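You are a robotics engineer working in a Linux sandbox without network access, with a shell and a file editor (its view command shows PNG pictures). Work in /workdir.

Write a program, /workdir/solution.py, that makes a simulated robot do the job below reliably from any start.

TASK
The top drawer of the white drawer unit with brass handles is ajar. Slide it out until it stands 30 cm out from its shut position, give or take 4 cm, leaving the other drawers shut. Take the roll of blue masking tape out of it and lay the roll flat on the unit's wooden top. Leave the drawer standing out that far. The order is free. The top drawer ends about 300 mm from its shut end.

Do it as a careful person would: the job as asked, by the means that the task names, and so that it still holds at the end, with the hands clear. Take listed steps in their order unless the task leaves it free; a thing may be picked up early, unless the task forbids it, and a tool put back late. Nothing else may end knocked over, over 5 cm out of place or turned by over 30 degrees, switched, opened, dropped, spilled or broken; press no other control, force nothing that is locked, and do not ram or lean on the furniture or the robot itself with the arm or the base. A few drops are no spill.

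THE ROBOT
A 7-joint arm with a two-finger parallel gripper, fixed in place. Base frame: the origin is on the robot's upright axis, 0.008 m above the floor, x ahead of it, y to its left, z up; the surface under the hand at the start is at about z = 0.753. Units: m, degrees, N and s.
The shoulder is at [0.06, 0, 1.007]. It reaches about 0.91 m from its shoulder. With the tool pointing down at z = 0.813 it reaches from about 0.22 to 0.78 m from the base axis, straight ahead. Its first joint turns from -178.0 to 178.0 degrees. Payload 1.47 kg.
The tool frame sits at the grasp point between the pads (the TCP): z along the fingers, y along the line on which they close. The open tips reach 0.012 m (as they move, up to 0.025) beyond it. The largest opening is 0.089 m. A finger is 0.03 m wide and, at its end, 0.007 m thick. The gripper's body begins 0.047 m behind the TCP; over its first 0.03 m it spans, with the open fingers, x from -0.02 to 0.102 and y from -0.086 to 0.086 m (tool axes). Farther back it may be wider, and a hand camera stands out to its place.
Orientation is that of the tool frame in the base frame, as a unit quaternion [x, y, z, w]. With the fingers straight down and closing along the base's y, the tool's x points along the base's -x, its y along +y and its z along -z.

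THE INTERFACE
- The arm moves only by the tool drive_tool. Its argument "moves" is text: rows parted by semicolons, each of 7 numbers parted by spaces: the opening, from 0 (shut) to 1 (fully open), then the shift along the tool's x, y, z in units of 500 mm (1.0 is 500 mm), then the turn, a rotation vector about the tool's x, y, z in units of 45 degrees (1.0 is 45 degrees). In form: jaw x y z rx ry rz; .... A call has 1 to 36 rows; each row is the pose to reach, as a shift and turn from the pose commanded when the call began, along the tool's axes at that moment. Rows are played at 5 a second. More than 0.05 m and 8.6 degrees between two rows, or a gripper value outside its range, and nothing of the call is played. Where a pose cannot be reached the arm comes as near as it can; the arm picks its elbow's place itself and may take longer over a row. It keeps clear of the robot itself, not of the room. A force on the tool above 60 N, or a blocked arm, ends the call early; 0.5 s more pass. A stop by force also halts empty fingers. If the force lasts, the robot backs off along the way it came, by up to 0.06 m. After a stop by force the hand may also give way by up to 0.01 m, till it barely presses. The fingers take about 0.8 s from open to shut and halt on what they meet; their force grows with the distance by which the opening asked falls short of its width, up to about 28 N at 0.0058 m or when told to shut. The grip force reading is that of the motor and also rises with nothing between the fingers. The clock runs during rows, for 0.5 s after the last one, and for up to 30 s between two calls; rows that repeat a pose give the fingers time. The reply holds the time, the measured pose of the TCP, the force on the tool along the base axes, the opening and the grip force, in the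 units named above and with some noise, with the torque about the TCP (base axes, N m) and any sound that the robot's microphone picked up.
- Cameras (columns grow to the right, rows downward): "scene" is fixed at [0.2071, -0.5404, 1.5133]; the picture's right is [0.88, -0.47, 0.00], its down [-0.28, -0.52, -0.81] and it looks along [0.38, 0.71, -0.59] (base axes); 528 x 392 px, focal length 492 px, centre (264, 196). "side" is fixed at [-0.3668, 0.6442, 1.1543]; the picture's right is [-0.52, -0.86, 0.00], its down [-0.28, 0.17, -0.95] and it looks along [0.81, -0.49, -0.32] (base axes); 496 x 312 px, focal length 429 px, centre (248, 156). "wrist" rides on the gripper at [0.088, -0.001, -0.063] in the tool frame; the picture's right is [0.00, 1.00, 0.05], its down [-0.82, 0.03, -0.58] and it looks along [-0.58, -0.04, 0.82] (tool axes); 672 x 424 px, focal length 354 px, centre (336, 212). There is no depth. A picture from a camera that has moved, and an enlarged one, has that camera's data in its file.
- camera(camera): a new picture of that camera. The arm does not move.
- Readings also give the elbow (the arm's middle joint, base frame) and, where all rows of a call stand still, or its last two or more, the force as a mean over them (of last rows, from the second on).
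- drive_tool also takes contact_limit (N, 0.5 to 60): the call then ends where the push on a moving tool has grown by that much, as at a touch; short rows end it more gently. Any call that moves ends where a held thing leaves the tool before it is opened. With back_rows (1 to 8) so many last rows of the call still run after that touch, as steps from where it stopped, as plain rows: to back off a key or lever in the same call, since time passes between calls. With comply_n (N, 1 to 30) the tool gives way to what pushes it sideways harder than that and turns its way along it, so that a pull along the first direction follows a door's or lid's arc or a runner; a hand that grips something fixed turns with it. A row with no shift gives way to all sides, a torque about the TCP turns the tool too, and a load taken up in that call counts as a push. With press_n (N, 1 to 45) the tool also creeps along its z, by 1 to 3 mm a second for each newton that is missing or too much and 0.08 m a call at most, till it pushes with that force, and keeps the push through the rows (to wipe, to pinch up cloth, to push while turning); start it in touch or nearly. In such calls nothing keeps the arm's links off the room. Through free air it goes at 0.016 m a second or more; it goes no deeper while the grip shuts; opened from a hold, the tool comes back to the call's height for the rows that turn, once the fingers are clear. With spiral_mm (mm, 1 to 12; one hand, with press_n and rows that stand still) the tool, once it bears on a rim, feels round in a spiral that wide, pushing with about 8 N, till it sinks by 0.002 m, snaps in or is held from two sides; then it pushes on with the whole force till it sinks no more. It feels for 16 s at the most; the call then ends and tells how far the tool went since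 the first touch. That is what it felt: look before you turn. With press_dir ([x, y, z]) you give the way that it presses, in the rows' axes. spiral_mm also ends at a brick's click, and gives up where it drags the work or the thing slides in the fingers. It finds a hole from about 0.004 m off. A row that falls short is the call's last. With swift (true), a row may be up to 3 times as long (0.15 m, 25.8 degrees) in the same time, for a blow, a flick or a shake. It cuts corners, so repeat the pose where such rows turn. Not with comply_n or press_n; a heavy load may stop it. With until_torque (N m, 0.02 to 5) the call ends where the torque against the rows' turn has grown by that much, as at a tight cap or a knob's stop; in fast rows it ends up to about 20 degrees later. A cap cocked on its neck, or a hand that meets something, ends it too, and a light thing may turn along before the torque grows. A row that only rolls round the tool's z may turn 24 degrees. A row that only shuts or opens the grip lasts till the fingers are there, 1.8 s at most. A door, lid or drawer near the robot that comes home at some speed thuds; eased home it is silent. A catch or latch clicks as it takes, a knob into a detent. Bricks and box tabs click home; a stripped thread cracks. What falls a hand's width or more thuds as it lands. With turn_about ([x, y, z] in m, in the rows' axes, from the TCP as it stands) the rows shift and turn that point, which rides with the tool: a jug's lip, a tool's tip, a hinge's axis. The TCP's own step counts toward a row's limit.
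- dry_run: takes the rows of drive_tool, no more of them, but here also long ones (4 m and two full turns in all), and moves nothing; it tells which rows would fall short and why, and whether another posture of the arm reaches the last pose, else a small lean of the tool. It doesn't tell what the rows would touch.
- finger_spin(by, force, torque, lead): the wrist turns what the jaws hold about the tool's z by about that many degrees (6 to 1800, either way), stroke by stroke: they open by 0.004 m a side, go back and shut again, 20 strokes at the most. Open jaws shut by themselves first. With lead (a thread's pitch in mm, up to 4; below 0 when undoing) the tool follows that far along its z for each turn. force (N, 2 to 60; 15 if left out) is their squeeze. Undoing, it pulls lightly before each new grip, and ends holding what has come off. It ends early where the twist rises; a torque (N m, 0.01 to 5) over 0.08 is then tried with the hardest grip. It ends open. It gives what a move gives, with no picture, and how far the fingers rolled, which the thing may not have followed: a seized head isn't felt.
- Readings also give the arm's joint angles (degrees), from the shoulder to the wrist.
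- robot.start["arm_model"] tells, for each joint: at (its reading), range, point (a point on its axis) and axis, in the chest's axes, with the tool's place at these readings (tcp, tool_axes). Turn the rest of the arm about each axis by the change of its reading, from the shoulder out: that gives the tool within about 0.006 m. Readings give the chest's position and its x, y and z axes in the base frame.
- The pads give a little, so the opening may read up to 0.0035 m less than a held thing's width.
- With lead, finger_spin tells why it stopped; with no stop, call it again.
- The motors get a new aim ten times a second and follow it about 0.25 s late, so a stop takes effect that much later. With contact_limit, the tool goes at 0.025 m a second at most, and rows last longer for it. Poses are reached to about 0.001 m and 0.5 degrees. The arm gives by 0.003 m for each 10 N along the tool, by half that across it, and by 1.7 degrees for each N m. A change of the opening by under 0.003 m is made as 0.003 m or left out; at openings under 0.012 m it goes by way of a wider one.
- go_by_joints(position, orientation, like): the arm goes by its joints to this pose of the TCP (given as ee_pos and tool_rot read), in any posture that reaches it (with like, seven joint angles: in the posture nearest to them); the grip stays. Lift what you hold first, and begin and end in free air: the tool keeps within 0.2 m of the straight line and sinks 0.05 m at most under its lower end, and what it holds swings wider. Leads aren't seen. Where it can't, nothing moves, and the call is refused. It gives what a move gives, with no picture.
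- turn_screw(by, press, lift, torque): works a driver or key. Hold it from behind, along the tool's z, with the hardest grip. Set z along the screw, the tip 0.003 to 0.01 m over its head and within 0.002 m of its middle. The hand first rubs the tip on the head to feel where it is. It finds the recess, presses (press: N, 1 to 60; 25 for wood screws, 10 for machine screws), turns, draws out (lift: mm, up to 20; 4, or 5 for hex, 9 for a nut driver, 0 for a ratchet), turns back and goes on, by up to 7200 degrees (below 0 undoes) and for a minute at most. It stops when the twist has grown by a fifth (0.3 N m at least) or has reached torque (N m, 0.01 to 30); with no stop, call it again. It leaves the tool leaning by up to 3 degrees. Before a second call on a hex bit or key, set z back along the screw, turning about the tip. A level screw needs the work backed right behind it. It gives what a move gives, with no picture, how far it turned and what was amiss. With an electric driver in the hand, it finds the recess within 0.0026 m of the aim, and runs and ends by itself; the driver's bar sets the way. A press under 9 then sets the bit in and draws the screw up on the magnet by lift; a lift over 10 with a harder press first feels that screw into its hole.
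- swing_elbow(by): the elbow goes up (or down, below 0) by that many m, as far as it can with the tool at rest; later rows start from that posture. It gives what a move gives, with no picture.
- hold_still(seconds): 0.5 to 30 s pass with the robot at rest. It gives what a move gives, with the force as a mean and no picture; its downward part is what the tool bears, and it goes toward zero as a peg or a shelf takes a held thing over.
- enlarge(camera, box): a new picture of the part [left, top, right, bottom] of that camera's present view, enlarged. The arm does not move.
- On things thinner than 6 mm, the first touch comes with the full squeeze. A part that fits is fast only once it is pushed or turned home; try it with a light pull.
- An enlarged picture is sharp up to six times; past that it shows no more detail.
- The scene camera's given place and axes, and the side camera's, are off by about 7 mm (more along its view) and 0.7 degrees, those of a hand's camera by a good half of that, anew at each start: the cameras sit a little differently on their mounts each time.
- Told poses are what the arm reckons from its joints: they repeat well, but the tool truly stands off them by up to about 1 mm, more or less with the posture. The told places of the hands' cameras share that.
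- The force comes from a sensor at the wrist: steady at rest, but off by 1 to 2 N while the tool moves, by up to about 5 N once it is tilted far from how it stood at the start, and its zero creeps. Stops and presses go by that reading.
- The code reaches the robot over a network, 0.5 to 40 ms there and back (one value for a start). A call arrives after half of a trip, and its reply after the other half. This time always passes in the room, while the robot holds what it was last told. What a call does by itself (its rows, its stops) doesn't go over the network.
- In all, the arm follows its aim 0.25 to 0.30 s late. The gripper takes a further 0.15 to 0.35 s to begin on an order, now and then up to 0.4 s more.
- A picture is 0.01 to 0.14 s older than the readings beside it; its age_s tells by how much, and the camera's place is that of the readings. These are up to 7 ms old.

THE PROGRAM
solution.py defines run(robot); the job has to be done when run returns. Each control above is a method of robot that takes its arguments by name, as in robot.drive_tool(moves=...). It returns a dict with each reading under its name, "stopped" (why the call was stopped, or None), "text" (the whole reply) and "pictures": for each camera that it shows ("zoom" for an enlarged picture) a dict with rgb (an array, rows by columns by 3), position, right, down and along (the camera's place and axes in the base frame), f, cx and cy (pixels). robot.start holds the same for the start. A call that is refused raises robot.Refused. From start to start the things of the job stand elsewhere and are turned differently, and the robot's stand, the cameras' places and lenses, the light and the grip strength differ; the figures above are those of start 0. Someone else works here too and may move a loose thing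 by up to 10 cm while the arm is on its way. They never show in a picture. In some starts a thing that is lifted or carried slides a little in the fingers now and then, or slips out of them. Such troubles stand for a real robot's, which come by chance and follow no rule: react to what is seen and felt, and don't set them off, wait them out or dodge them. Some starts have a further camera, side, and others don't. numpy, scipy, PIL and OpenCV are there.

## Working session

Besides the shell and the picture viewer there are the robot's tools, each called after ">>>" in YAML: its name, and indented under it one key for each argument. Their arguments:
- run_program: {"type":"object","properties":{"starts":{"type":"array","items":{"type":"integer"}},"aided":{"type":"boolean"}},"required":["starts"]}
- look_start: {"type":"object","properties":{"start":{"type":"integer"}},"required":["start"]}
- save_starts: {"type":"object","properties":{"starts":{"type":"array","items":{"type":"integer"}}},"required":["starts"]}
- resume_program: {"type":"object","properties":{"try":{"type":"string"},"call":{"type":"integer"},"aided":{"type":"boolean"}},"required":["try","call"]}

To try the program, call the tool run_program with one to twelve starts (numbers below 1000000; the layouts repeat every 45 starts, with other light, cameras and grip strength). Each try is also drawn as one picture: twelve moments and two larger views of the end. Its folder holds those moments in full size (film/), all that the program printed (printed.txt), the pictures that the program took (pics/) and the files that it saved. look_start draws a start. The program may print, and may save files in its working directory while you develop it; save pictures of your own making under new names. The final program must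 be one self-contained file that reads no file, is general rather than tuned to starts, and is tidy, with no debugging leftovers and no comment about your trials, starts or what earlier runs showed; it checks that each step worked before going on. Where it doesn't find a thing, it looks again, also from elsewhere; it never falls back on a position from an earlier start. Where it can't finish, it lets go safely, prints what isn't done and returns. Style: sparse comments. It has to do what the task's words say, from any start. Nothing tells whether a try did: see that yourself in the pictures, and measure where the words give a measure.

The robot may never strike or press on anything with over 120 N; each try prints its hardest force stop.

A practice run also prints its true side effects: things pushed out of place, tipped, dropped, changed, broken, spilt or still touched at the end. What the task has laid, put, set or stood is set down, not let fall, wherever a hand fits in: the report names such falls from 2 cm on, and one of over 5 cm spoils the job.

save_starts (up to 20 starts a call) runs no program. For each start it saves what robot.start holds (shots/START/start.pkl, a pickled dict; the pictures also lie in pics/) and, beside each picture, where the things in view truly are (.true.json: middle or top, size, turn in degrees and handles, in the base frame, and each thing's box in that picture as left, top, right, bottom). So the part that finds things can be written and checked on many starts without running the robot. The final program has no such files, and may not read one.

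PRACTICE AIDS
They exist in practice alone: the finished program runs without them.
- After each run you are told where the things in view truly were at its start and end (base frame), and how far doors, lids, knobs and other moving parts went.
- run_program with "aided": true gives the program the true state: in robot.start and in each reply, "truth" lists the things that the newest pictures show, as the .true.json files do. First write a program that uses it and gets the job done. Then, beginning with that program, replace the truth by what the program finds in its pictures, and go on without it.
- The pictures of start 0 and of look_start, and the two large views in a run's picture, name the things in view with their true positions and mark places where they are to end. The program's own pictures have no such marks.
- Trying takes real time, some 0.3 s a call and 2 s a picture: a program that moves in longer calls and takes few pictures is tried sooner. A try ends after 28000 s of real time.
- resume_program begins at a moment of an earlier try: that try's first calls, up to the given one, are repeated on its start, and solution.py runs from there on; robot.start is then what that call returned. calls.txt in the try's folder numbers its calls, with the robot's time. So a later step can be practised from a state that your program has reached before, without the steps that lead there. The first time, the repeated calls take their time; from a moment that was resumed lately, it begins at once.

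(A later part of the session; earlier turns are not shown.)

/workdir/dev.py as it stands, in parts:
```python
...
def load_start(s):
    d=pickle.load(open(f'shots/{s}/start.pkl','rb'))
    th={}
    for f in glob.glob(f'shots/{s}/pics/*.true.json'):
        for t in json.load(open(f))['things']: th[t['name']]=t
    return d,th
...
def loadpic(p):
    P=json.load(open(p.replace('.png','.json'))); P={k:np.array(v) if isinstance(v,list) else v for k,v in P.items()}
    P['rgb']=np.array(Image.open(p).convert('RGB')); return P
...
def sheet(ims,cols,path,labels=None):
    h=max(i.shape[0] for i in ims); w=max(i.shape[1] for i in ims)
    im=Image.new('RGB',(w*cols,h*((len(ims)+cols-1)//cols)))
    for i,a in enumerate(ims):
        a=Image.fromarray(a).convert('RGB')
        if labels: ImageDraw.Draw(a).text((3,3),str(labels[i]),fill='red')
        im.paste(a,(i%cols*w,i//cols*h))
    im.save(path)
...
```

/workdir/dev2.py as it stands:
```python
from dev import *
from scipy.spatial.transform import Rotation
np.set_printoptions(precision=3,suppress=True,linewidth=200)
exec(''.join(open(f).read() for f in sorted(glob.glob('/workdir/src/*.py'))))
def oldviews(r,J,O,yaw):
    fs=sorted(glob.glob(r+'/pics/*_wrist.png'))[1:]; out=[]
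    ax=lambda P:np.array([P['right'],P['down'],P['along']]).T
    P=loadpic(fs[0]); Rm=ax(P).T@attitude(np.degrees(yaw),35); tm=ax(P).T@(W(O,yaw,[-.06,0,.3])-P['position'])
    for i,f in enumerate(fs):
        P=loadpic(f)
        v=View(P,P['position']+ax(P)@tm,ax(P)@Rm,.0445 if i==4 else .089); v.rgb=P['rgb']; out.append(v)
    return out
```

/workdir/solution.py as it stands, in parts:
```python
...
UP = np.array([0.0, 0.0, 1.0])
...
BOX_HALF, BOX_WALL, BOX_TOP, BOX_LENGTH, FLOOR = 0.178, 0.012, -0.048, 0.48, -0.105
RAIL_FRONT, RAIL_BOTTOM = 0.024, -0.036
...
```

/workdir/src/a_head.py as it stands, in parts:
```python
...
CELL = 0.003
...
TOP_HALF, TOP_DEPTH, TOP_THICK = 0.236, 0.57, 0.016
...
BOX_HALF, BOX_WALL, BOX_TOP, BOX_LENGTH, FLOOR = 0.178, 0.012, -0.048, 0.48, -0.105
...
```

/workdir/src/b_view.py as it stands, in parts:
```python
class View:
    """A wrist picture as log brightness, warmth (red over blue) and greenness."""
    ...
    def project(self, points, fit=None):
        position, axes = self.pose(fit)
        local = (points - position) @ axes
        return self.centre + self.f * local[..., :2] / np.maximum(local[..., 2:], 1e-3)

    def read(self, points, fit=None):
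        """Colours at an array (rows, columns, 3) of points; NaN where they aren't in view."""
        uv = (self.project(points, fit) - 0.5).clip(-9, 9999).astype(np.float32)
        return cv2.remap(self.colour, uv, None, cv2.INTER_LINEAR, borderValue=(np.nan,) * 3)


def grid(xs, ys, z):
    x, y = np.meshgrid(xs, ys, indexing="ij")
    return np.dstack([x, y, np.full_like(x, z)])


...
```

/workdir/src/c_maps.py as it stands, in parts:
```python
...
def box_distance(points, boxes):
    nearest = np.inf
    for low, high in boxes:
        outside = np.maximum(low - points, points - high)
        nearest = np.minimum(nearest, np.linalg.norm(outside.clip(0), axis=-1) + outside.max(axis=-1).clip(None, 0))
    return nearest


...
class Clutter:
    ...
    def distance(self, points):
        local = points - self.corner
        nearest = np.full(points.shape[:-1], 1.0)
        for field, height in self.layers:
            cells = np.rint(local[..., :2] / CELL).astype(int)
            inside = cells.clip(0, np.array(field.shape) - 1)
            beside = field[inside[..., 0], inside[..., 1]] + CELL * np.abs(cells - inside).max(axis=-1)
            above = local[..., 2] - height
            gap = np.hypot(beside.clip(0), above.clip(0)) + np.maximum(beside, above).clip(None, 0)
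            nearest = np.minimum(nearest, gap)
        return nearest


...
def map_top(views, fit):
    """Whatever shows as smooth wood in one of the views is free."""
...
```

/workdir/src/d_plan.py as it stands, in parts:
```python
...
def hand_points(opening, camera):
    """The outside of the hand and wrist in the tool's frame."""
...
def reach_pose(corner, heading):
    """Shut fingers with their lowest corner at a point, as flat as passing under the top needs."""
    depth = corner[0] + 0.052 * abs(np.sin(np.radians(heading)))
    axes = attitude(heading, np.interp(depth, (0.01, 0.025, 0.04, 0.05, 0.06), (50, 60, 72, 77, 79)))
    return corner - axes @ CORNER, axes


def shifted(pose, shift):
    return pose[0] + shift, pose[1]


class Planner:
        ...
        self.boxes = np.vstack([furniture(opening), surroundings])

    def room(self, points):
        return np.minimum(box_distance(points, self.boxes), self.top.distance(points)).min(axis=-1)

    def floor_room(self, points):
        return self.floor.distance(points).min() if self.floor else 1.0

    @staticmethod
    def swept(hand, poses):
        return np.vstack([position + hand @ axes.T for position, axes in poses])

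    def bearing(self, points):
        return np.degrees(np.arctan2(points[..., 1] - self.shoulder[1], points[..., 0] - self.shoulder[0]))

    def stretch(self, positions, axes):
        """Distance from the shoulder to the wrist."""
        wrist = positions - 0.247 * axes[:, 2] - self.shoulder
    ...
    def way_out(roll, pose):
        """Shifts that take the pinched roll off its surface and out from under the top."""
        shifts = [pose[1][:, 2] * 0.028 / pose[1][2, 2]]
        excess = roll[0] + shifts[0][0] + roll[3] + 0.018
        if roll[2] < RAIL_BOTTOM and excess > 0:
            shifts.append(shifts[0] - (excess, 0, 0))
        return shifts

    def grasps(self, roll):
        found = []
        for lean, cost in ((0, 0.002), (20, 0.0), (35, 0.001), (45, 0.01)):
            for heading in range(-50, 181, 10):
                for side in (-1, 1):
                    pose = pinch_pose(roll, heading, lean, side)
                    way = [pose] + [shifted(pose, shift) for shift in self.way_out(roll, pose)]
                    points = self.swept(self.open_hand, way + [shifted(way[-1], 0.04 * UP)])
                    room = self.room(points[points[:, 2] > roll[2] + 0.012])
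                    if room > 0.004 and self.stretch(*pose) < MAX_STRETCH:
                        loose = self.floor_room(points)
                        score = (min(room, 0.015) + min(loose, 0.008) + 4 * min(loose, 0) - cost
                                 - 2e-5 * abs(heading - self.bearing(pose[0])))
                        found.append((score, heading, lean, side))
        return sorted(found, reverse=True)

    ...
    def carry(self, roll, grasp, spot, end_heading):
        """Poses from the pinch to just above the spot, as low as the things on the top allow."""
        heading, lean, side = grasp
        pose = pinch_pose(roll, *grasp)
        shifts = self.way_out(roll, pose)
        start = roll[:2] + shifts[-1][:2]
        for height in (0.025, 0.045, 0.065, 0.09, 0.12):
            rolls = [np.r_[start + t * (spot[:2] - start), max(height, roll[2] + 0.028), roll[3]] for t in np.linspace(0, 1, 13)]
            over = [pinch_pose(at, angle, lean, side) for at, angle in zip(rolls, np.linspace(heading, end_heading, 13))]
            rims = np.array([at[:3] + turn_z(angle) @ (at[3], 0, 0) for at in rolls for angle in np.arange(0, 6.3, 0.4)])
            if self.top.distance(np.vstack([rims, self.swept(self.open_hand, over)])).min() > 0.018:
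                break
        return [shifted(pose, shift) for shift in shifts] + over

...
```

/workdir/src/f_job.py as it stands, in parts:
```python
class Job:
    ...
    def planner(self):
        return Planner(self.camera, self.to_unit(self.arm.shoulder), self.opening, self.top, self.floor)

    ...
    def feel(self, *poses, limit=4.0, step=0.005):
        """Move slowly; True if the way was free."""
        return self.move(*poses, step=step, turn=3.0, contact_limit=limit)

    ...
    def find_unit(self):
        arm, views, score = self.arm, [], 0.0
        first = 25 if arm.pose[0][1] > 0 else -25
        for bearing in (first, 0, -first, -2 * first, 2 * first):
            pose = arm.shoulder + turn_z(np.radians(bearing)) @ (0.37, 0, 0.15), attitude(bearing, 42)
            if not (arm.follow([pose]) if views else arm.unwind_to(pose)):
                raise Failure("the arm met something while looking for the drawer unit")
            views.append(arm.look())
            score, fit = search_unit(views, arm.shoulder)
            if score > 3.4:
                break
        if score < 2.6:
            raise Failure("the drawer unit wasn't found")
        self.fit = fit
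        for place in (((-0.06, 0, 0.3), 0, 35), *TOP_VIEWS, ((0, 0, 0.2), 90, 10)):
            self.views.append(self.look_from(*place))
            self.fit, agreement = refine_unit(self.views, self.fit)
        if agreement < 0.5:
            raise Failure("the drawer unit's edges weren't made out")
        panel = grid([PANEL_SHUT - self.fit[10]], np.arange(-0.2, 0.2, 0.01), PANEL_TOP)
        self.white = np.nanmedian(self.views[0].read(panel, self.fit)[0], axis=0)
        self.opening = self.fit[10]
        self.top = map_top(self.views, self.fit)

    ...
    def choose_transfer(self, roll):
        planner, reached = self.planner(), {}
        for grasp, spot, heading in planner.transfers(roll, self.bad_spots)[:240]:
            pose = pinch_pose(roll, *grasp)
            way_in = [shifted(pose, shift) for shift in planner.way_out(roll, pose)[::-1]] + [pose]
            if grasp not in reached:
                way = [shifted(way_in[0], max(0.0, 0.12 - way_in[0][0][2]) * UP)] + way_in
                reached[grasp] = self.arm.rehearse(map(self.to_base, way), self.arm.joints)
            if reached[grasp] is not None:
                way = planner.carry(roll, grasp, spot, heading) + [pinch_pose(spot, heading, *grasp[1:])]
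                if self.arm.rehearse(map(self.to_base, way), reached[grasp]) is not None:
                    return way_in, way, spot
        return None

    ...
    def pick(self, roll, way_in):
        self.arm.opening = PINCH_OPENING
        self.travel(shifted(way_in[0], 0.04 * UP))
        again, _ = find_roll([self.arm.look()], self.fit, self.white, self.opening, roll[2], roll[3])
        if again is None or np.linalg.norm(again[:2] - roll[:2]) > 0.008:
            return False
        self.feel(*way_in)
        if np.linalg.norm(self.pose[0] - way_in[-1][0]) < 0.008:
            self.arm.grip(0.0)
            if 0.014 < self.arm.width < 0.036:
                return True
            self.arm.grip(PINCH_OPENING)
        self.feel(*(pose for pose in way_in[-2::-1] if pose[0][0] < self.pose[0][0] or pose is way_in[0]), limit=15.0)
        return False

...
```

View /workdir/runs/023_start6/film.png

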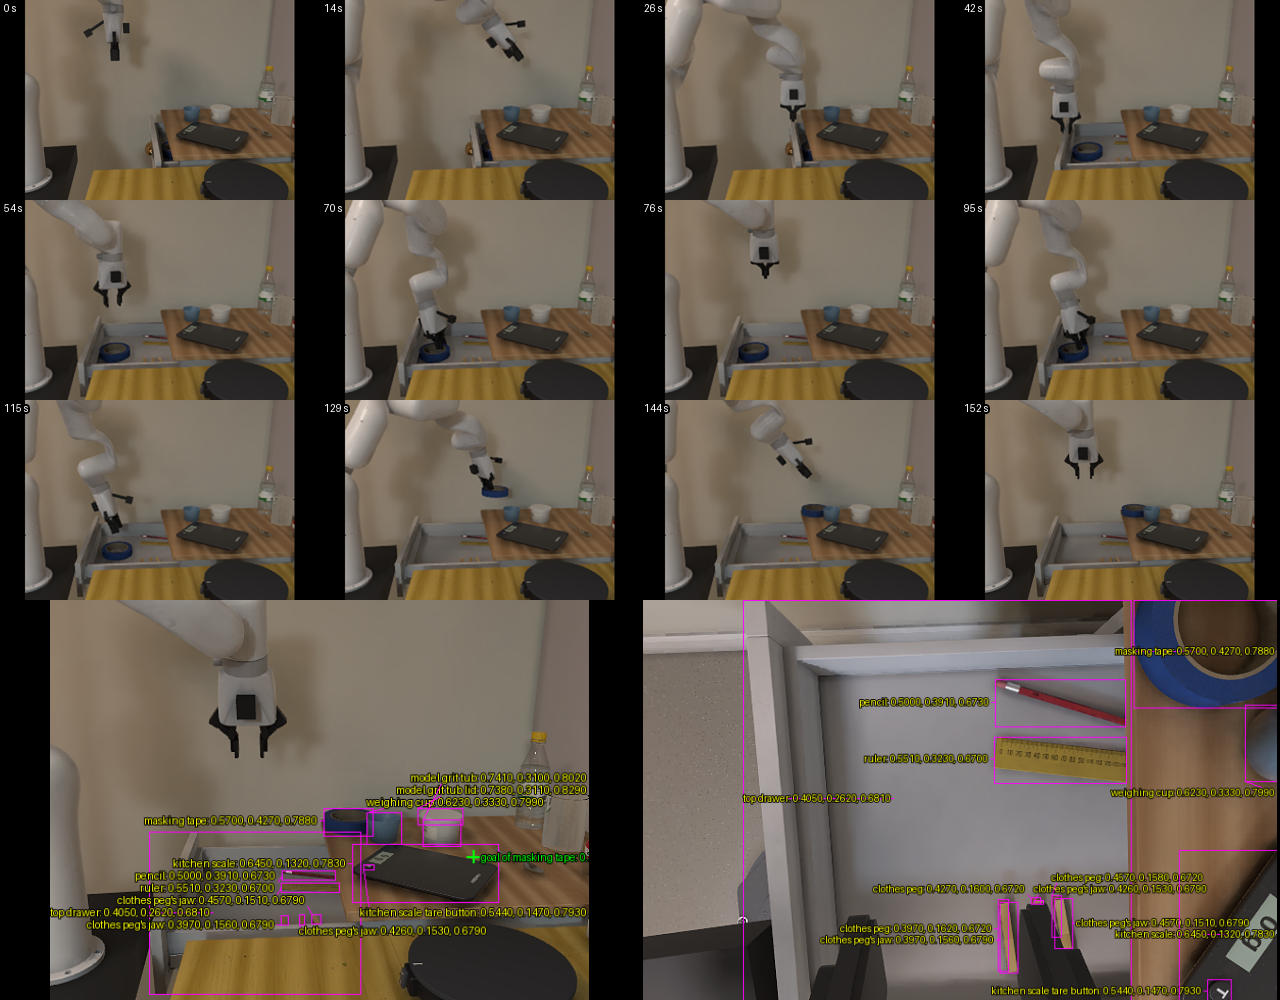

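```bash
cd /workdir
cat > dev3.py <<'E'
from dev2 import *
import pickle
class Rb: pass
def replay(run):
    st=pickle.load(open(f'runs/{run}/state.pkl','rb')); fs=sorted(glob.glob(f'runs/{run}/pics/*_wrist.png'))[1:]
    vs=[]
    for f,(pose,w) in zip(fs,st['V']):
        P=loadpic(f); v=View(P,*pose,w); v.rgb=P['rgb']; v.tool=pose; vs.append(v)
    rb=Rb(); rb.start,_=load_start(4); job=Job(rb); job.fit=st['fit']; job.white=st['white']; job.camera=st['camera']
    n=open(f'runs/{run}/log.txt').read().count('search_unit')
    job.views=vs[n:n+5]; job.top=map_top(vs[n:n+4],job.fit)
    return job,vs[n:]
E
cat > t19.py <<'E'
from dev3 import *
job,vs=replay('023_start3'); job.opening=.312; P=job.planner()
roll=np.array([.128,-.013,-.105,.054]); h=FLOOR+.44*.054
for hd in (-10,-5,-2,5):
  for x in (.078,.07,.06,.05,.04,.025,.01,-.02,-.06):
    hand=P.swept(P.shut_hand,[reach_pose(np.array([x,-.013,h]),hd)])
    d=[box_distance(hand,[b]) for b in P.boxes]
    k=2+np.argmin([a.min() for a in d[2:]])
    print(hd,x,np.array([a.min() for a in d])[:4],k,P.shut_hand[d[k].argmin()],'top %.3f'%P.top.distance(hand).min(), 'minz %.3f'%hand[:,2].min())
E
python3 t19.py
```

```text
-10 0.078 [ 0.003 -0.     0.049  0.037] 3 [-0.04   0.045 -0.29 ] top -0.027 minz -0.100
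-10 0.07 [0.007 0.004 0.041 0.029] 3 [-0.04   0.045 -0.29 ] top -0.021 minz -0.100
-10 0.06 [0.007 0.007 0.031 0.019] 3 [-0.04   0.045 -0.29 ] top -0.011 minz -0.100
-10 0.05 [0.012 0.009 0.021 0.01 ] 3 [-0.04   0.045 -0.29 ] top -0.004 minz -0.100
-10 0.04 [0.018 0.01  0.013 0.016] 2 [-0.04   0.045 -0.29 ] top 0.006 minz -0.096
-10 0.025 [0.017 0.012 0.041 0.06 ] 2 [-0.04   0.045 -0.29 ] top 0.017 minz -0.081
-10 0.01 [0.015 0.015 0.091 0.105] 2 [-0.04   0.045 -0.262] top 0.027 minz -0.081
-10 -0.02 [0.031 0.032 0.099 0.112] 2 [-0.04   0.045 -0.205] top 0.054 minz -0.081
-10 -0.06 [0.058 0.067 0.073 0.085] 2 [-0.04   0.045 -0.177] top 0.093 minz -0.081
-5 0.078 [0.006 0.004 0.049 0.038] 3 [-0.04   0.045 -0.29 ] top -0.030 minz -0.100
-5 0.07 [0.007 0.005 0.041 0.03 ] 3 [-0.04   0.045 -0.29 ] top -0.021 minz -0.100
-5 0.06 [0.009 0.007 0.031 0.02 ] 3 [-0.04   0.045 -0.29 ] top -0.012 minz -0.100
-5 0.05 [0.015 0.01  0.022 0.013] 3 [-0.04   0.045 -0.29 ] top -0.004 minz -0.098
-5 0.04 [0.018 0.009 0.016 0.028] 2 [-0.04   0.045 -0.29 ] top 0.006 minz -0.092
-5 0.025 [0.016 0.011 0.061 0.078] 2 [-0.04   0.045 -0.29 ] top 0.015 minz -0.081
-5 0.01 [0.015 0.016 0.106 0.119] 2 [-0.04   0.045 -0.233] top 0.026 minz -0.081
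-5 -0.02 [0.032 0.033 0.101 0.113] 2 [-0.04   0.045 -0.205] top 0.054 minz -0.081
-5 -0.06 [0.058 0.068 0.075 0.087] 2 [-0.04   0.045 -0.177] top 0.094 minz -0.081
-2 0.078 [0.007 0.004 0.051 0.039] 3 [-0.04   0.045 -0.29 ] top -0.030 minz -0.100
-2 0.07 [0.007 0.006 0.043 0.031] 3 [-0.04   0.045 -0.29 ] top -0.021 minz -0.100
-2 0.06 [0.011 0.007 0.033 0.021] 3 [-0.04   0.045 -0.29 ] top -0.012 minz -0.100
-2 0.05 [0.017 0.01  0.024 0.016] 3 [-0.04   0.045 -0.29 ] top -0.004 minz -0.097
-2 0.04 [0.019 0.009 0.021 0.036] 2 [-0.04   0.045 -0.29 ] top 0.006 minz -0.089
-2 0.025 [0.015 0.01  0.073 0.089] 2 [-0.04   0.045 -0.29 ] top 0.015 minz -0.081
-2 0.01 [0.015 0.016 0.115 0.128] 2 [-0.04   0.045 -0.233] top 0.024 minz -0.081
-2 -0.02 [0.033 0.033 0.102 0.114] 2 [-0.04   0.045 -0.205] top 0.054 minz -0.081
-2 -0.06 [0.058 0.068 0.076 0.087] 2 [-0.04   0.045 -0.177] top 0.094 minz -0.081
5 0.078 [0.006 0.004 0.049 0.038] 3 [-0.04  -0.045 -0.29 ] top -0.030 minz -0.100
5 0.07 [0.007 0.005 0.041 0.03 ] 3 [-0.04  -0.045 -0.29 ] top -0.021 minz -0.100
5 0.06 [0.009 0.007 0.031 0.02 ] 3 [-0.04  -0.045 -0.29 ] top -0.012 minz -0.100
5 0.05 [0.015 0.01  0.022 0.013] 3 [-0.04  -0.045 -0.29 ] top -0.004 minz -0.098
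5 0.04 [0.018 0.009 0.016 0.028] 2 [-0.04  -0.045 -0.29 ] top 0.006 minz -0.092
5 0.025 [0.016 0.011 0.061 0.078] 2 [-0.04  -0.045 -0.29 ] top 0.015 minz -0.081
5 0.01 [0.015 0.016 0.106 0.119] 2 [-0.04  -0.045 -0.233] top 0.024 minz -0.081
5 -0.02 [0.032 0.033 0.101 0.113] 2 [-0.04  -0.045 -0.205] top 0.054 minz -0.081
5 -0.06 [0.058 0.068 0.075 0.087] 2 [-0.04  -0.045 -0.177] top 0.093 minz -0.081
```

```bash
cd /workdir && cat > t20.py <<'E'
from dev3 import *
import sys
ims=[]
for run in sys.argv[1:]:
    job,vs=replay(run)
    pts=grid(np.arange(0.006, 0.52, CELL), np.arange(0.008 - TOP_HALF, TOP_HALF - 0.007, CELL), 0.0)
    v=vs[0]; im=cv2.remap(v.rgb,v.project(pts,job.fit).astype(np.float32),None,cv2.INTER_LINEAR)
    v=vs[2]; im2=cv2.remap(v.rgb,v.project(pts,job.fit).astype(np.float32),None,cv2.INTER_LINEAR)
    im=np.where(im.sum(2,keepdims=True)>0,im,im2)
    im=cv2.resize(im,None,fx=2,fy=2)
    for (f,h) in job.top.layers:
        c={.021:(0,255,0),.065:(255,255,0),.25:(255,0,0)}.get(h,(0,255,255))
        cs,_=cv2.findContours(cv2.resize((f<0).astype(np.uint8),None,fx=2,fy=2),cv2.RETR_LIST,cv2.CHAIN_APPROX_NONE); cv2.drawContours(im,cs,-1,c,1)
    ims.append(np.ascontiguousarray(im[::-1,::-1]))
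sheet(ims,4,'pics/m.png',sys.argv[1:])
p,R=reach_pose(np.array([.078,-.013,-.081]),-5); H=hand_points(0,job.camera); w=p+H@R.T; w=w[(w[:,2]>0)&(w[:,0]>0)]; print(w.min(0),w.max(0))
E
python3 t20.py 023_start3 023_start0 023_start6 023_start7 023_start12 023_start17 022_start4
```

```text
[ 0.002 -0.026  0.027] [0.03  0.021 0.074]
```

View /workdir/pics/m.png

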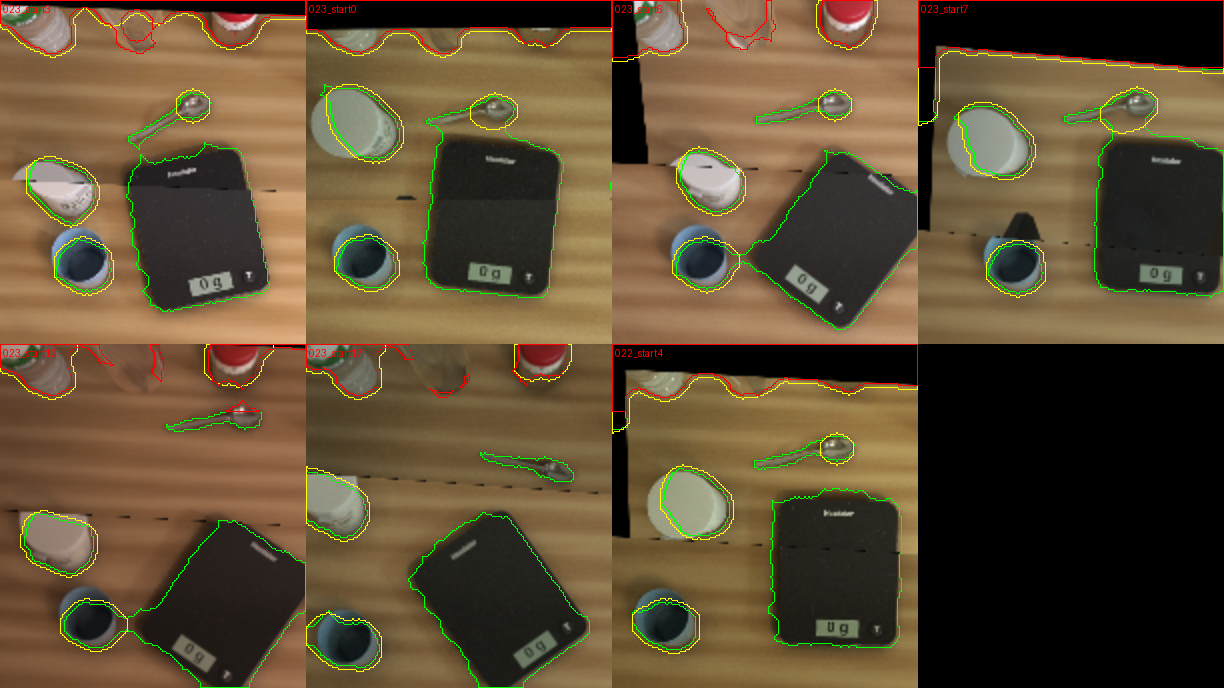

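```bash
cd /workdir && python3 - <<'E'
p='src/c_maps.py'; s=open(p).read()
s=s.replace('''            nearest = np.minimum(nearest, gap)
        return nearest
''','''            nearest = np.minimum(nearest, gap)
        return np.where(local[..., 2] < -0.012, 1.0, nearest)
''')
open(p,'w').write(s)
p='src/d_plan.py'; s=open(p).read()
a=s.index("    @staticmethod\n    def way_out"); b=s.index("    def grasps")
s=s[:a]+'''    def way_out(self, roll, pose):
        """Poses that take the pinched roll up, away from the drawer's walls and out from under the top."""
        lift = 0.028 * UP
        if roll[2] > RAIL_BOTTOM:
            return [shifted(pose, lift)]
        low = np.array([RAIL_FRONT + BOX_WALL - self.opening, -BOX_HALF]) + roll[3]
        high = np.array([0.0, BOX_HALF]) - roll[3]
        clear = np.r_[roll[:2].clip(low + 0.018, high - 0.018) - roll[:2], 0]
        if clear[0] >= 0:
            return [shifted(pose, lift), shifted(pose, lift + clear)]
        back = pose[1][:, 2] * lift[2] / pose[1][2, 2]
        back[1] = np.clip(back[1], min(low[1] + 0.006 - roll[1], 0), max(high[1] - 0.006 - roll[1], 0))
        return [shifted(pose, back), shifted(pose, (min(back[0], clear[0]), clear[1], lift[2]))]

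'''+s[b:]
s=s.replace("way = [pose] + [shifted(pose, shift) for shift in self.way_out(roll, pose)]","way = [pose] + self.way_out(roll, pose)")
s=s.replace('''        shifts = self.way_out(roll, pose)
        start = roll[:2] + shifts[-1][:2]
''','''        way = self.way_out(roll, pose)
        start = roll[:2] + (way[-1][0] - pose[0])[:2]
''')
s=s.replace("return [shifted(pose, shift) for shift in shifts] + over","return way + over")
open(p,'w').write(s)
p='src/f_job.py'; s=open(p).read()
s=s.replace("way_in = [shifted(pose, shift) for shift in planner.way_out(roll, pose)[::-1]] + [pose]","way_in = planner.way_out(roll, pose)[::-1] + [pose]")
s=s.replace('''        self.feel(*(pose for pose in way_in[-2::-1] if pose[0][0] < self.pose[0][0] or pose is way_in[0]), limit=15.0)
''','''        self.feel(shifted(self.pose, (way_in[0][0][2] - self.pose[0][2]) * UP), limit=8.0)
        self.feel(way_in[0], limit=15.0)
''')
open(p,'w').write(s)
E
cat src/*.py trace.py > solution.py
cat > s.sh <<'E'
for d in "$@"; do echo == $d; grep -E '^(plan|locate|inspect|pick False|lay False|dragplan|lies_well False)|SHORT|left the|blocked' $d/log.txt | cut -c1-140; done
E
```

```text
(no output)
```

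>>> run_program:
  starts: [3,6,9,19,20,13]

```text
start 3: the program crashed; ended at 81 s after 50 calls; force stops 0; side effects: none; picture: runs/024_start3/film.png
truly, at the start (base frame, m): top drawer middle [0.616, 0.349, 0.692], slid to 0.06 (shut 0.0, open 0.475); top of the drawer unit top [0.749, 0.359, 0.785], turned -86.0 degrees
truly, at the end (base frame, m): top drawer middle [0.365, 0.329, 0.692], slid to 0.3126 (shut 0.0, open 0.475); top of the drawer unit top [0.749, 0.359, 0.785], turned -86.0 degrees; clothes peg's jaw middle [0.325, 0.219, 0.69], turned to -0.0 degrees (shut 0.0, open 14.0); clothes peg's jaw middle [0.354, 0.221, 0.69], turned to -0.0 degrees (shut 0.0, open 14.0); clothes peg middle [0.324, 0.226, 0.683], turned -81.0 degrees; clothes peg's jaw middle [0.386, 0.224, 0.69], turned to -0.0 degrees (shut 0.0, open 14.0); clothes peg middle [0.354, 0.228, 0.683], turned -90.0 degrees; clothes peg middle [0.384, 0.23, 0.683], turned -78.0 degrees; ruler middle [0.409, 0.438, 0.681], turned 3.0 degrees; pencil middle [0.404, 0.487, 0.684], turned 4.0 degrees; weighing cup middle [0.568, 0.443, 0.811], turned -67.0 degrees; kitchen scale tare button middle [0.569, 0.208, 0.804], slid to -0.0 (shut 0.0, open 0.002); kitchen scale middle [0.636, 0.285, 0.794], turned -74.0 degrees; model grit tub lid middle [0.676, 0.476, 0.84], turned -39.0 degrees; model grit tub middle [0.678, 0.478, 0.813], turned -39.0 degrees
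truly, parts that move: top drawer slides from 0 (shut) to 475 (open) mm: 60 at the start, 59.8 to 314.5 on the way, 312.6 at the end; kitchen scale tare button slides from 0 (shut) to 2 (open) mm: -0 at the start, -0 to -0 on the way, -0 at the end; dial turns from 0 (shut) to 355 (open) degrees: 0 at the start, 0 to 0 on the way, 0 at the end; curing box lid turns from 0 (shut) to 105 (open) degrees: -0 at the start, -0 to -0 on the way, -0 at the end; turntable platter turns from 0 (shut) to 360 (open) degrees: 0 at the start, 0 to 0 on the way, 0 at the end; second drawer slides from 0 (shut) to 475 (open) mm: 0 at the start, 0 to 0 on the way, 0 at the end; clothes peg's jaw turns from 0 (shut) to 14 (open) degrees: -0 at the start, -0 to -0 on the way, -0 at the end; clothes peg's jaw turns from 0 (shut) to 14 (open) degrees: -0 at the start, -0 to -0 on the way, -0 at the end
Traceback (most recent call last):
  File "solution.py", line 937, in run
    step()
    ~~~~^^
  File "solution.py", line 897, in move_roll
    plan = self.choose_transfer(roll)
  File "solution.py", line 958, in g
    t = time.process_time(); r = f(s, *a, **k); after(s, a, k, r, time.process_time() - t); return r
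                                 ~^^^^^^^^^^^^
  File "solution.py", line 812, in choose_transfer
    for grasp, spot, heading in planner.transfers(roll, self.bad_spots)[:240]:
                                ~~~~~~~~~~~~~~~~~^^^^^^^^^^^^^^^^^^^^^^
  File "solution.py", line 507, in transfers
    for score, heading, lean, side in self.grasps(roll):
                                      ~~~~~~~~~~~^^^^^^
  File "solution.py", line 454, in grasps
    way = [pose] + self.way_out(roll, pose)
                   ~~~~~~~~~~~~^^^^^^^^^^^^
  File "solution.py", line 439, in way_out
    low = np.array([RAIL_FRONT + BOX_WALL - self.opening, -BOX_HALF]) + roll[3]
                                            ^^^^^^^^^^^^
AttributeError: 'Planner' object has no attribute 'opening'

start 6: the program crashed; ended at 55 s after 34 calls; force stops 0; side effects: none; picture: runs/024_start6/film.png
truly, at the start (base frame, m): top drawer middle [0.654, 0.243, 0.681], slid to 0.06 (shut 0.0, open 0.475); masking tape middle [0.537, 0.246, 0.682], turned -15.0 degrees; top of the drawer unit top [0.787, 0.234, 0.774], turned -94.0 degrees; kitchen scale tare button middle [0.544, 0.147, 0.793], slid to -0.0 (shut 0.0, open 0.002); weighing cup middle [0.623, 0.333, 0.799], turned -77.0 degrees
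truly, at the end (base frame, m): top drawer middle [0.415, 0.261, 0.681], slid to 0.2994 (shut 0.0, open 0.475); masking tape middle [0.299, 0.264, 0.682], turned -15.0 degrees; top of the drawer unit top [0.787, 0.234, 0.774], turned -94.0 degrees; clothes peg's jaw middle [0.407, 0.155, 0.679], turned to -0.0 degrees (shut 0.0, open 14.0); clothes peg middle [0.407, 0.162, 0.672], turned -89.0 degrees; clothes peg's jaw middle [0.436, 0.153, 0.679], turned to -0.0 degrees (shut 0.0, open 14.0); clothes peg middle [0.437, 0.159, 0.672], turned -98.0 degrees; kitchen scale tare button middle [0.544, 0.147, 0.793], slid to -0.0 (shut 0.0, open 0.002); clothes peg's jaw middle [0.467, 0.15, 0.679], turned to -0.0 degrees (shut 0.0, open 14.0); clothes peg middle [0.467, 0.157, 0.672], turned -86.0 degrees; pencil middle [0.51, 0.39, 0.673], turned -23.0 degrees; weighing cup middle [0.623, 0.333, 0.799], turned -77.0 degrees; ruler middle [0.561, 0.322, 0.67], turned -13.0 degrees; kitchen scale middle [0.645, 0.132, 0.783], turned -131.0 degrees; model grit tub lid middle [0.738, 0.311, 0.829], turned -118.0 degrees
truly, parts that move: top drawer slides from 0 (shut) to 475 (open) mm: 60 at the start, 60 to 299.4 on the way, 299.4 at the end; kitchen scale tare button slides from 0 (shut) to 2 (open) mm: -0 at the start, -0 to -0 on the way, -0 at the end; dial turns from 0 (shut) to 355 (open) degrees: 0 at the start, 0 to 0 on the way, 0 at the end; curing box lid turns from 0 (shut) to 105 (open) degrees: -0 at the start, -0 to -0 on the way, -0 at the end; turntable platter turns from 0 (shut) to 360 (open) degrees: 0 at the start, 0 to 0 on the way, 0 at the end; clothes peg's jaw turns from 0 (shut) to 14 (open) degrees: -0 at the start, -0 to -0 on the way, -0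 at the end; clothes peg's jaw turns from 0 (shut) to 14 (open) degrees: -0 at the start, -0 to -0 on the way, -0 at the end; clothes peg's jaw turns from 0 (shut) to 14 (open) degrees: -0 at the start, -0 to -0 on the way, -0 at the end
Traceback (most recent call last):
  File "solution.py", line 937, in run
    step()
    ~~~~^^
  File "solution.py", line 897, in move_roll
    plan = self.choose_transfer(roll)
  File "solution.py", line 958, in g
    t = time.process_time(); r = f(s, *a, **k); after(s, a, k, r, time.process_time() - t); return r
                                 ~^^^^^^^^^^^^
  File "solution.py", line 812, in choose_transfer
    for grasp, spot, heading in planner.transfers(roll, self.bad_spots)[:240]:
                                ~~~~~~~~~~~~~~~~~^^^^^^^^^^^^^^^^^^^^^^
  File "solution.py", line 507, in transfers
    for score, heading, lean, side in self.grasps(roll):
                                      ~~~~~~~~~~~^^^^^^
  File "solution.py", line 454, in grasps
    way = [pose] + self.way_out(roll, pose)
                   ~~~~~~~~~~~~^^^^^^^^^^^^
  File "solution.py", line 439, in way_out
    low = np.array([RAIL_FRONT + BOX_WALL - self.opening, -BOX_HALF]) + roll[3]
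                                            ^^^^^^^^^^^^
AttributeError: 'Planner' object has no attribute 'opening'

start 9: the program crashed; ended at 85 s after 50 calls; force stops 0; side effects: none; picture: runs/024_start9/film.png
truly, at the start (base frame, m): top drawer middle [0.671, 0.245, 0.684], slid to 0.06 (shut 0.0, open 0.475); top of the drawer unit top [0.803, 0.236, 0.777], turned -94.0 degrees; kitchen scale tare button middle [0.588, 0.105, 0.796], slid to -0.0 (shut 0.0, open 0.002); kitchen scale middle [0.632, 0.197, 0.786], turned -58.0 degrees; weighing cup middle [0.642, 0.377, 0.802], turned -94.0 degrees; turntable switch middle [0.533, -0.162, 0.778], turned to -7.0 degrees (shut -7.0, open 7.0)
truly, at the end (base frame, m): top drawer middle [0.387, 0.264, 0.684], slid to 0.3438 (shut 0.0, open 0.475); masking tape middle [0.624, 0.219, 0.684], turned 40.0 degrees; top of the drawer unit top [0.803, 0.236, 0.777], turned -94.0 degrees; clothes peg's jaw middle [0.388, 0.157, 0.682], turned to -0.0 degrees (shut 0.0, open 14.0); clothes peg's jaw middle [0.417, 0.155, 0.682], turned to -0.0 degrees (shut 0.0, open 14.0); clothes peg middle [0.388, 0.164, 0.675], turned -89.0 degrees; clothes peg middle [0.418, 0.162, 0.675], turned -98.0 degrees; clothes peg's jaw middle [0.448, 0.153, 0.682], turned to -0.0 degrees (shut 0.0, open 14.0); pencil middle [0.429, 0.38, 0.675], turned -14.0 degrees; clothes peg middle [0.447, 0.16, 0.675], turned -86.0 degrees; ruler middle [0.521, 0.32, 0.673], turned 25.0 degrees; kitchen scale tare button middle [0.588, 0.105, 0.796], slid to -0.0 (shut 0.0, open 0.002); kitchen scale middle [0.632, 0.197, 0.786], turned -58.0 degrees; weighing cup middle [0.642, 0.377, 0.802], turned -94.0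 degrees
truly, parts that move: top drawer slides from 0 (shut) to 475 (open) mm: 60 at the start, 59.6 to 345.7 on the way, 343.8 at the end; kitchen scale tare button slides from 0 (shut) to 2 (open) mm: -0 at the start, -0 to -0 on the way, -0 at the end; turntable switch turns from -7 (shut) to 7 (open) degrees: -7 at the start, -7 to -7 on the way, -7 at the end; dial turns from 0 (shut) to 355 (open) degrees: 0 at the start, 0 to 0 on the way, 0 at the end; curing box lid turns from 0 (shut) to 105 (open) degrees: -0 at the start, -0 to -0 on the way, -0 at the end; turntable platter turns from 0 (shut) to 360 (open) degrees: 0 at the start, 0 to 0 on the way, 0 at the end; clothes peg's jaw turns from 0 (shut) to 14 (open) degrees: -0 at the start, -0 to -0 on the way, -0 at the end; clothes peg's jaw turns from 0 (shut) to 14 (open) degrees: -0 at the start, -0 to -0 on the way, -0 at the end
Traceback (most recent call last):
  File "solution.py", line 937, in run
    step()
    ~~~~^^
  File "solution.py", line 897, in move_roll
    plan = self.choose_transfer(roll)
  File "solution.py", line 958, in g
    t = time.process_time(); r = f(s, *a, **k); after(s, a, k, r, time.process_time() - t); return r
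                                 ~^^^^^^^^^^^^
  File "solution.py", line 812, in choose_transfer
    for grasp, spot, heading in planner.transfers(roll, self.bad_spots)[:240]:
                                ~~~~~~~~~~~~~~~~~^^^^^^^^^^^^^^^^^^^^^^
  File "solution.py", line 507, in transfers
    for score, heading, lean, side in self.grasps(roll):
                                      ~~~~~~~~~~~^^^^^^
  File "solution.py", line 454, in grasps
    way = [pose] + self.way_out(roll, pose)
                   ~~~~~~~~~~~~^^^^^^^^^^^^
  File "solution.py", line 439, in way_out
    low = np.array([RAIL_FRONT + BOX_WALL - self.opening, -BOX_HALF]) + roll[3]
                                            ^^^^^^^^^^^^
AttributeError: 'Planner' object has no attribute 'opening'

start 19: the program crashed; ended at 88 s after 53 calls; force stops 0; side effects: none; picture: runs/024_start19/film.png
truly, at the start (base frame, m): top drawer middle [0.677, -0.328, 0.691], slid to 0.06 (shut 0.0, open 0.475); top of the drawer unit top [0.765, -0.427, 0.785], turned -138.0 degrees; kitchen scale tare button middle [0.53, -0.41, 0.804], slid to -0.0 (shut 0.0, open 0.002); kitchen scale middle [0.632, -0.405, 0.794], turned -120.0 degrees; turntable switch middle [0.294, -0.522, 0.786], turned to -7.0 degrees (shut -7.0, open 7.0); weighing cup middle [0.749, -0.214, 0.81], turned -138.0 degrees; turntable platter middle [0.365, -0.603, 0.802], turned to 0.0 degrees (shut 0.0, open 360.0); display turntable middle [0.363, -0.6, 0.782], turned -138.0 degrees
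truly, at the end (base frame, m): top drawer middle [0.468, -0.095, 0.691], slid to 0.3729 (shut 0.0, open 0.475); masking tape middle [0.59, -0.251, 0.692], turned -153.0 degrees; top of the drawer unit top [0.765, -0.427, 0.785], turned -138.0 degrees; clothes peg's jaw middle [0.384, -0.16, 0.689], turned to -0.0 degrees (shut 0.0, open 14.0); clothes peg's jaw middle [0.403, -0.181, 0.689], turned to -0.0 degrees (shut 0.0, open 14.0); clothes peg's jaw middle [0.424, -0.205, 0.689], turned to -0.0 degrees (shut 0.0, open 14.0); clothes peg middle [0.388, -0.155, 0.682], turned -133.0 degrees; clothes peg middle [0.408, -0.177, 0.682], turned -142.0 degrees; clothes peg middle [0.428, -0.2, 0.682], turned -130.0 degrees; ruler middle [0.622, -0.119, 0.68], turned -41.0 degrees; pencil middle [0.63, -0.046, 0.683], turned -43.0 degrees; weighing cup middle [0.749, -0.214, 0.81], turned -138.0 degrees; kitchen scale tare button middle [0.53, -0.41, 0.804], slid to -0.0 (shut 0.0, open 0.002); kitchen scale middle [0.632, -0.405, 0.794], turned -120.0 degrees
truly, parts that move: top drawer slides from 0 (shut) to 475 (open) mm: 60 at the start, 59.3 to 374.6 on the way, 372.9 at the end; kitchen scale tare button slides from 0 (shut) to 2 (open) mm: -0 at the start, -0 to -0 on the way, -0 at the end; turntable switch turns from -7 (shut) to 7 (open) degrees: -7 at the start, -7 to -7 on the way, -7 at the end; turntable platter turns from 0 (shut) to 360 (open) degrees: 0 at the start, 0 to 0 on the way, 0 at the end; dial turns from 0 (shut) to 355 (open) degrees: 0 at the start, 0 to 0 on the way, 0 at the end; curing box lid turns from 0 (shut) to 105 (open) degrees: -0 at the start, -0 to -0 on the way, -0 at the end; clothes peg's jaw turns from 0 (shut) to 14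 (open) degrees: -0 at the start, -0 to -0 on the way, -0 at the end; clothes peg's jaw turns from 0 (shut) to 14 (open) degrees: -0 at the start, -0 to -0 on the way, -0 at the end
Traceback (most recent call last):
  File "solution.py", line 937, in run
    step()
    ~~~~^^
  File "solution.py", line 897, in move_roll
    plan = self.choose_transfer(roll)
  File "solution.py", line 958, in g
    t = time.process_time(); r = f(s, *a, **k); after(s, a, k, r, time.process_time() - t); return r
                                 ~^^^^^^^^^^^^
  File "solution.py", line 812, in choose_transfer
    for grasp, spot, heading in planner.transfers(roll, self.bad_spots)[:240]:
                                ~~~~~~~~~~~~~~~~~^^^^^^^^^^^^^^^^^^^^^^
  File "solution.py", line 507, in transfers
    for score, heading, lean, side in self.grasps(roll):
                                      ~~~~~~~~~~~^^^^^^
  File "solution.py", line 454, in grasps
    way = [pose] + self.way_out(roll, pose)
                   ~~~~~~~~~~~~^^^^^^^^^^^^
  File "solution.py", line 439, in way_out
    low = np.array([RAIL_FRONT + BOX_WALL - self.opening, -BOX_HALF]) + roll[3]
                                            ^^^^^^^^^^^^
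AttributeError: 'Planner' object has no attribute 'opening'

start 20: the program crashed; ended at 86 s after 50 calls; force stops 0; side effects: none; picture: runs/024_start20/film.png
truly, at the start (base frame, m): top drawer middle [0.664, 0.213, 0.682], slid to 0.06 (shut 0.0, open 0.475); top of the drawer unit top [0.797, 0.208, 0.776], turned -92.0 degrees; kitchen scale tare button middle [0.522, 0.109, 0.795], slid to -0.0 (shut 0.0, open 0.002); weighing cup middle [0.668, 0.365, 0.801], turned -130.0 degrees; kitchen scale middle [0.623, 0.097, 0.785], turned -129.0 degrees; model grit tub lid middle [0.838, 0.347, 0.83], turned -144.0 degrees; model grit tub middle [0.84, 0.344, 0.803], turned -144.0 degrees
truly, at the end (base frame, m): top drawer middle [0.402, 0.223, 0.682], slid to 0.322 (shut 0.0, open 0.475); masking tape middle [0.524, 0.102, 0.683], turned 171.0 degrees; top of the drawer unit top [0.797, 0.208, 0.776], turned -92.0 degrees; kitchen scale tare button middle [0.522, 0.109, 0.795], slid to -0.0 (shut 0.0, open 0.002); clothes peg's jaw middle [0.36, 0.118, 0.68], turned to -0.0 degrees (shut 0.0, open 14.0); clothes peg's jaw middle [0.331, 0.12, 0.68], turned to -0.0 degrees (shut 0.0, open 14.0); clothes peg's jaw middle [0.391, 0.117, 0.68], turned to -0.0 degrees (shut 0.0, open 14.0); clothes peg middle [0.36, 0.124, 0.673], turned -96.0 degrees; clothes peg middle [0.33, 0.126, 0.673], turned -87.0 degrees; clothes peg middle [0.39, 0.123, 0.673], turned -84.0 degrees; ruler middle [0.462, 0.299, 0.672], turned -12.0 degrees; pencil middle [0.409, 0.373, 0.674], turned -2.0 degrees; kitchen scale middle [0.623, 0.097, 0.785], turned -129.0 degrees; weighing cup middle [0.668, 0.365, 0.801], turned -130.0 degrees
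truly, parts that move: top drawer slides from 0 (shut) to 475 (open) mm: 60 at the start, 59.9 to 323.7 on the way, 322 at the end; kitchen scale tare button slides from 0 (shut) to 2 (open) mm: -0 at the start, -0 to -0 on the way, -0 at the end; dial turns from 0 (shut) to 355 (open) degrees: 0 at the start, 0 to 0 on the way, 0 at the end; curing box lid turns from 0 (shut) to 105 (open) degrees: -0 at the start, -0 to -0 on the way, -0 at the end; turntable platter turns from 0 (shut) to 360 (open) degrees: 0 at the start, 0 to 0 on the way, 0 at the end; clothes peg's jaw turns from 0 (shut) to 14 (open) degrees: -0 at the start, -0 to -0 on the way, -0 at the end; clothes peg's jaw turns from 0 (shut) to 14 (open) degrees: -0 at the start, -0 to -0 on the way, -0 at the end; clothes peg's jaw turns from 0 (shut) to 14 (open) degrees: -0 at the start, -0 to -0 on the way, -0 at the end
Traceback (most recent call last):
  File "solution.py", line 937, in run
    step()
    ~~~~^^
  File "solution.py", line 897, in move_roll
    plan = self.choose_transfer(roll)
  File "solution.py", line 958, in g
    t = time.process_time(); r = f(s, *a, **k); after(s, a, k, r, time.process_time() - t); return r
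                                 ~^^^^^^^^^^^^
  File "solution.py", line 812, in choose_transfer
    for grasp, spot, heading in planner.transfers(roll, self.bad_spots)[:240]:
                                ~~~~~~~~~~~~~~~~~^^^^^^^^^^^^^^^^^^^^^^
  File "solution.py", line 507, in transfers
    for score, heading, lean, side in self.grasps(roll):
                                      ~~~~~~~~~~~^^^^^^
  File "solution.py", line 454, in grasps
    way = [pose] + self.way_out(roll, pose)
                   ~~~~~~~~~~~~^^^^^^^^^^^^
  File "solution.py", line 439, in way_out
    low = np.array([RAIL_FRONT + BOX_WALL - self.opening, -BOX_HALF]) + roll[3]
                                            ^^^^^^^^^^^^
AttributeError: 'Planner' object has no attribute 'opening'

start 13: the program crashed; ended at 66 s after 41 calls; force stops 0; side effects: none; picture: runs/024_start13/film.png
truly, at the start (base frame, m): top drawer middle [0.62, -0.29, 0.692], slid to 0.06 (shut 0.0, open 0.475); top of the drawer unit top [0.71, -0.388, 0.785], turned -137.0 degrees; weighing cup middle [0.694, -0.146, 0.81], turned -127.0 degrees; kitchen scale middle [0.551, -0.316, 0.794], turned -83.0 degrees
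truly, at the end (base frame, m): top drawer middle [0.468, -0.126, 0.692], slid to 0.2844 (shut 0.0, open 0.475); masking tape middle [0.475, -0.186, 0.691], turned -52.0 degrees; top of the drawer unit top [0.71, -0.388, 0.785], turned -137.0 degrees; clothes peg's jaw middle [0.364, -0.13, 0.689], turned to -0.0 degrees (shut 0.0, open 14.0); clothes peg's jaw middle [0.342, -0.107, 0.689], turned to -0.0 degrees (shut 0.0, open 14.0); clothes peg's jaw middle [0.323, -0.086, 0.689], turned to -0.0 degrees (shut 0.0, open 14.0); clothes peg middle [0.367, -0.126, 0.683], turned -129.0 degrees; clothes peg middle [0.347, -0.104, 0.683], turned -141.0 degrees; clothes peg middle [0.327, -0.082, 0.683], turned -132.0 degrees; ruler middle [0.567, -0.052, 0.681], turned -45.0 degrees; pencil middle [0.558, 0.037, 0.683], turned -47.0 degrees; kitchen scale middle [0.551, -0.316, 0.794], turned -83.0 degrees; weighing cup middle [0.694, -0.146, 0.81], turned -127.0 degrees; kitchen scale tare button middle [0.472, -0.381, 0.804], slid to -0.0 (shut 0.0, open 0.002); model grit tub lid middle [0.746, -0.33, 0.84], turned -142.0 degrees; model grit tub middle [0.748, -0.332, 0.813], turned -142.0 degrees
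truly, parts that move: top drawer slides from 0 (shut) to 475 (open) mm: 60 at the start, 59.6 to 285.2 on the way, 284.4 at the end; kitchen scale tare button slides from 0 (shut) to 2 (open) mm: -0 at the start, -0 to -0 on the way, -0 at the end; dial turns from 0 (shut) to 355 (open) degrees: 0 at the start, 0 to 0 on the way, 0 at the end; curing box lid turns from 0 (shut) to 105 (open) degrees: -0 at the start, -0 to -0 on the way, -0 at the end; turntable platter turns from 0 (shut) to 360 (open) degrees: 0 at the start, 0 to 0 on the way, 0 at the end; second drawer slides from 0 (shut) to 475 (open) mm: 0 at the start, 0 to 0 on the way, 0 at the end; clothes peg's jaw turns from 0 (shut) to 14 (open) degrees: -0 at the start, -0 to -0 on the way, -0 at the end; clothes peg's jaw turns from 0 (shut) to 14 (open) degrees: -0 at the start, -0 to -0 on the way, -0 at the end
Traceback (most recent call last):
  File "solution.py", line 937, in run
    step()
    ~~~~^^
  File "solution.py", line 897, in move_roll
    plan = self.choose_transfer(roll)
  File "solution.py", line 958, in g
    t = time.process_time(); r = f(s, *a, **k); after(s, a, k, r, time.process_time() - t); return r
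                                 ~^^^^^^^^^^^^
  File "solution.py", line 812, in choose_transfer
    for grasp, spot, heading in planner.transfers(roll, self.bad_spots)[:240]:
                                ~~~~~~~~~~~~~~~~~^^^^^^^^^^^^^^^^^^^^^^
  File "solution.py", line 507, in transfers
    for score, heading, lean, side in self.grasps(roll):
                                      ~~~~~~~~~~~^^^^^^
  File "solution.py", line 454, in grasps
    way = [pose] + self.way_out(roll, pose)
                   ~~~~~~~~~~~~^^^^^^^^^^^^
  File "solution.py", line 439, in way_out
    low = np.array([RAIL_FRONT + BOX_WALL - self.opening, -BOX_HALF]) + roll[3]
                                            ^^^^^^^^^^^^
AttributeError: 'Planner' object has no attribute 'opening'
```

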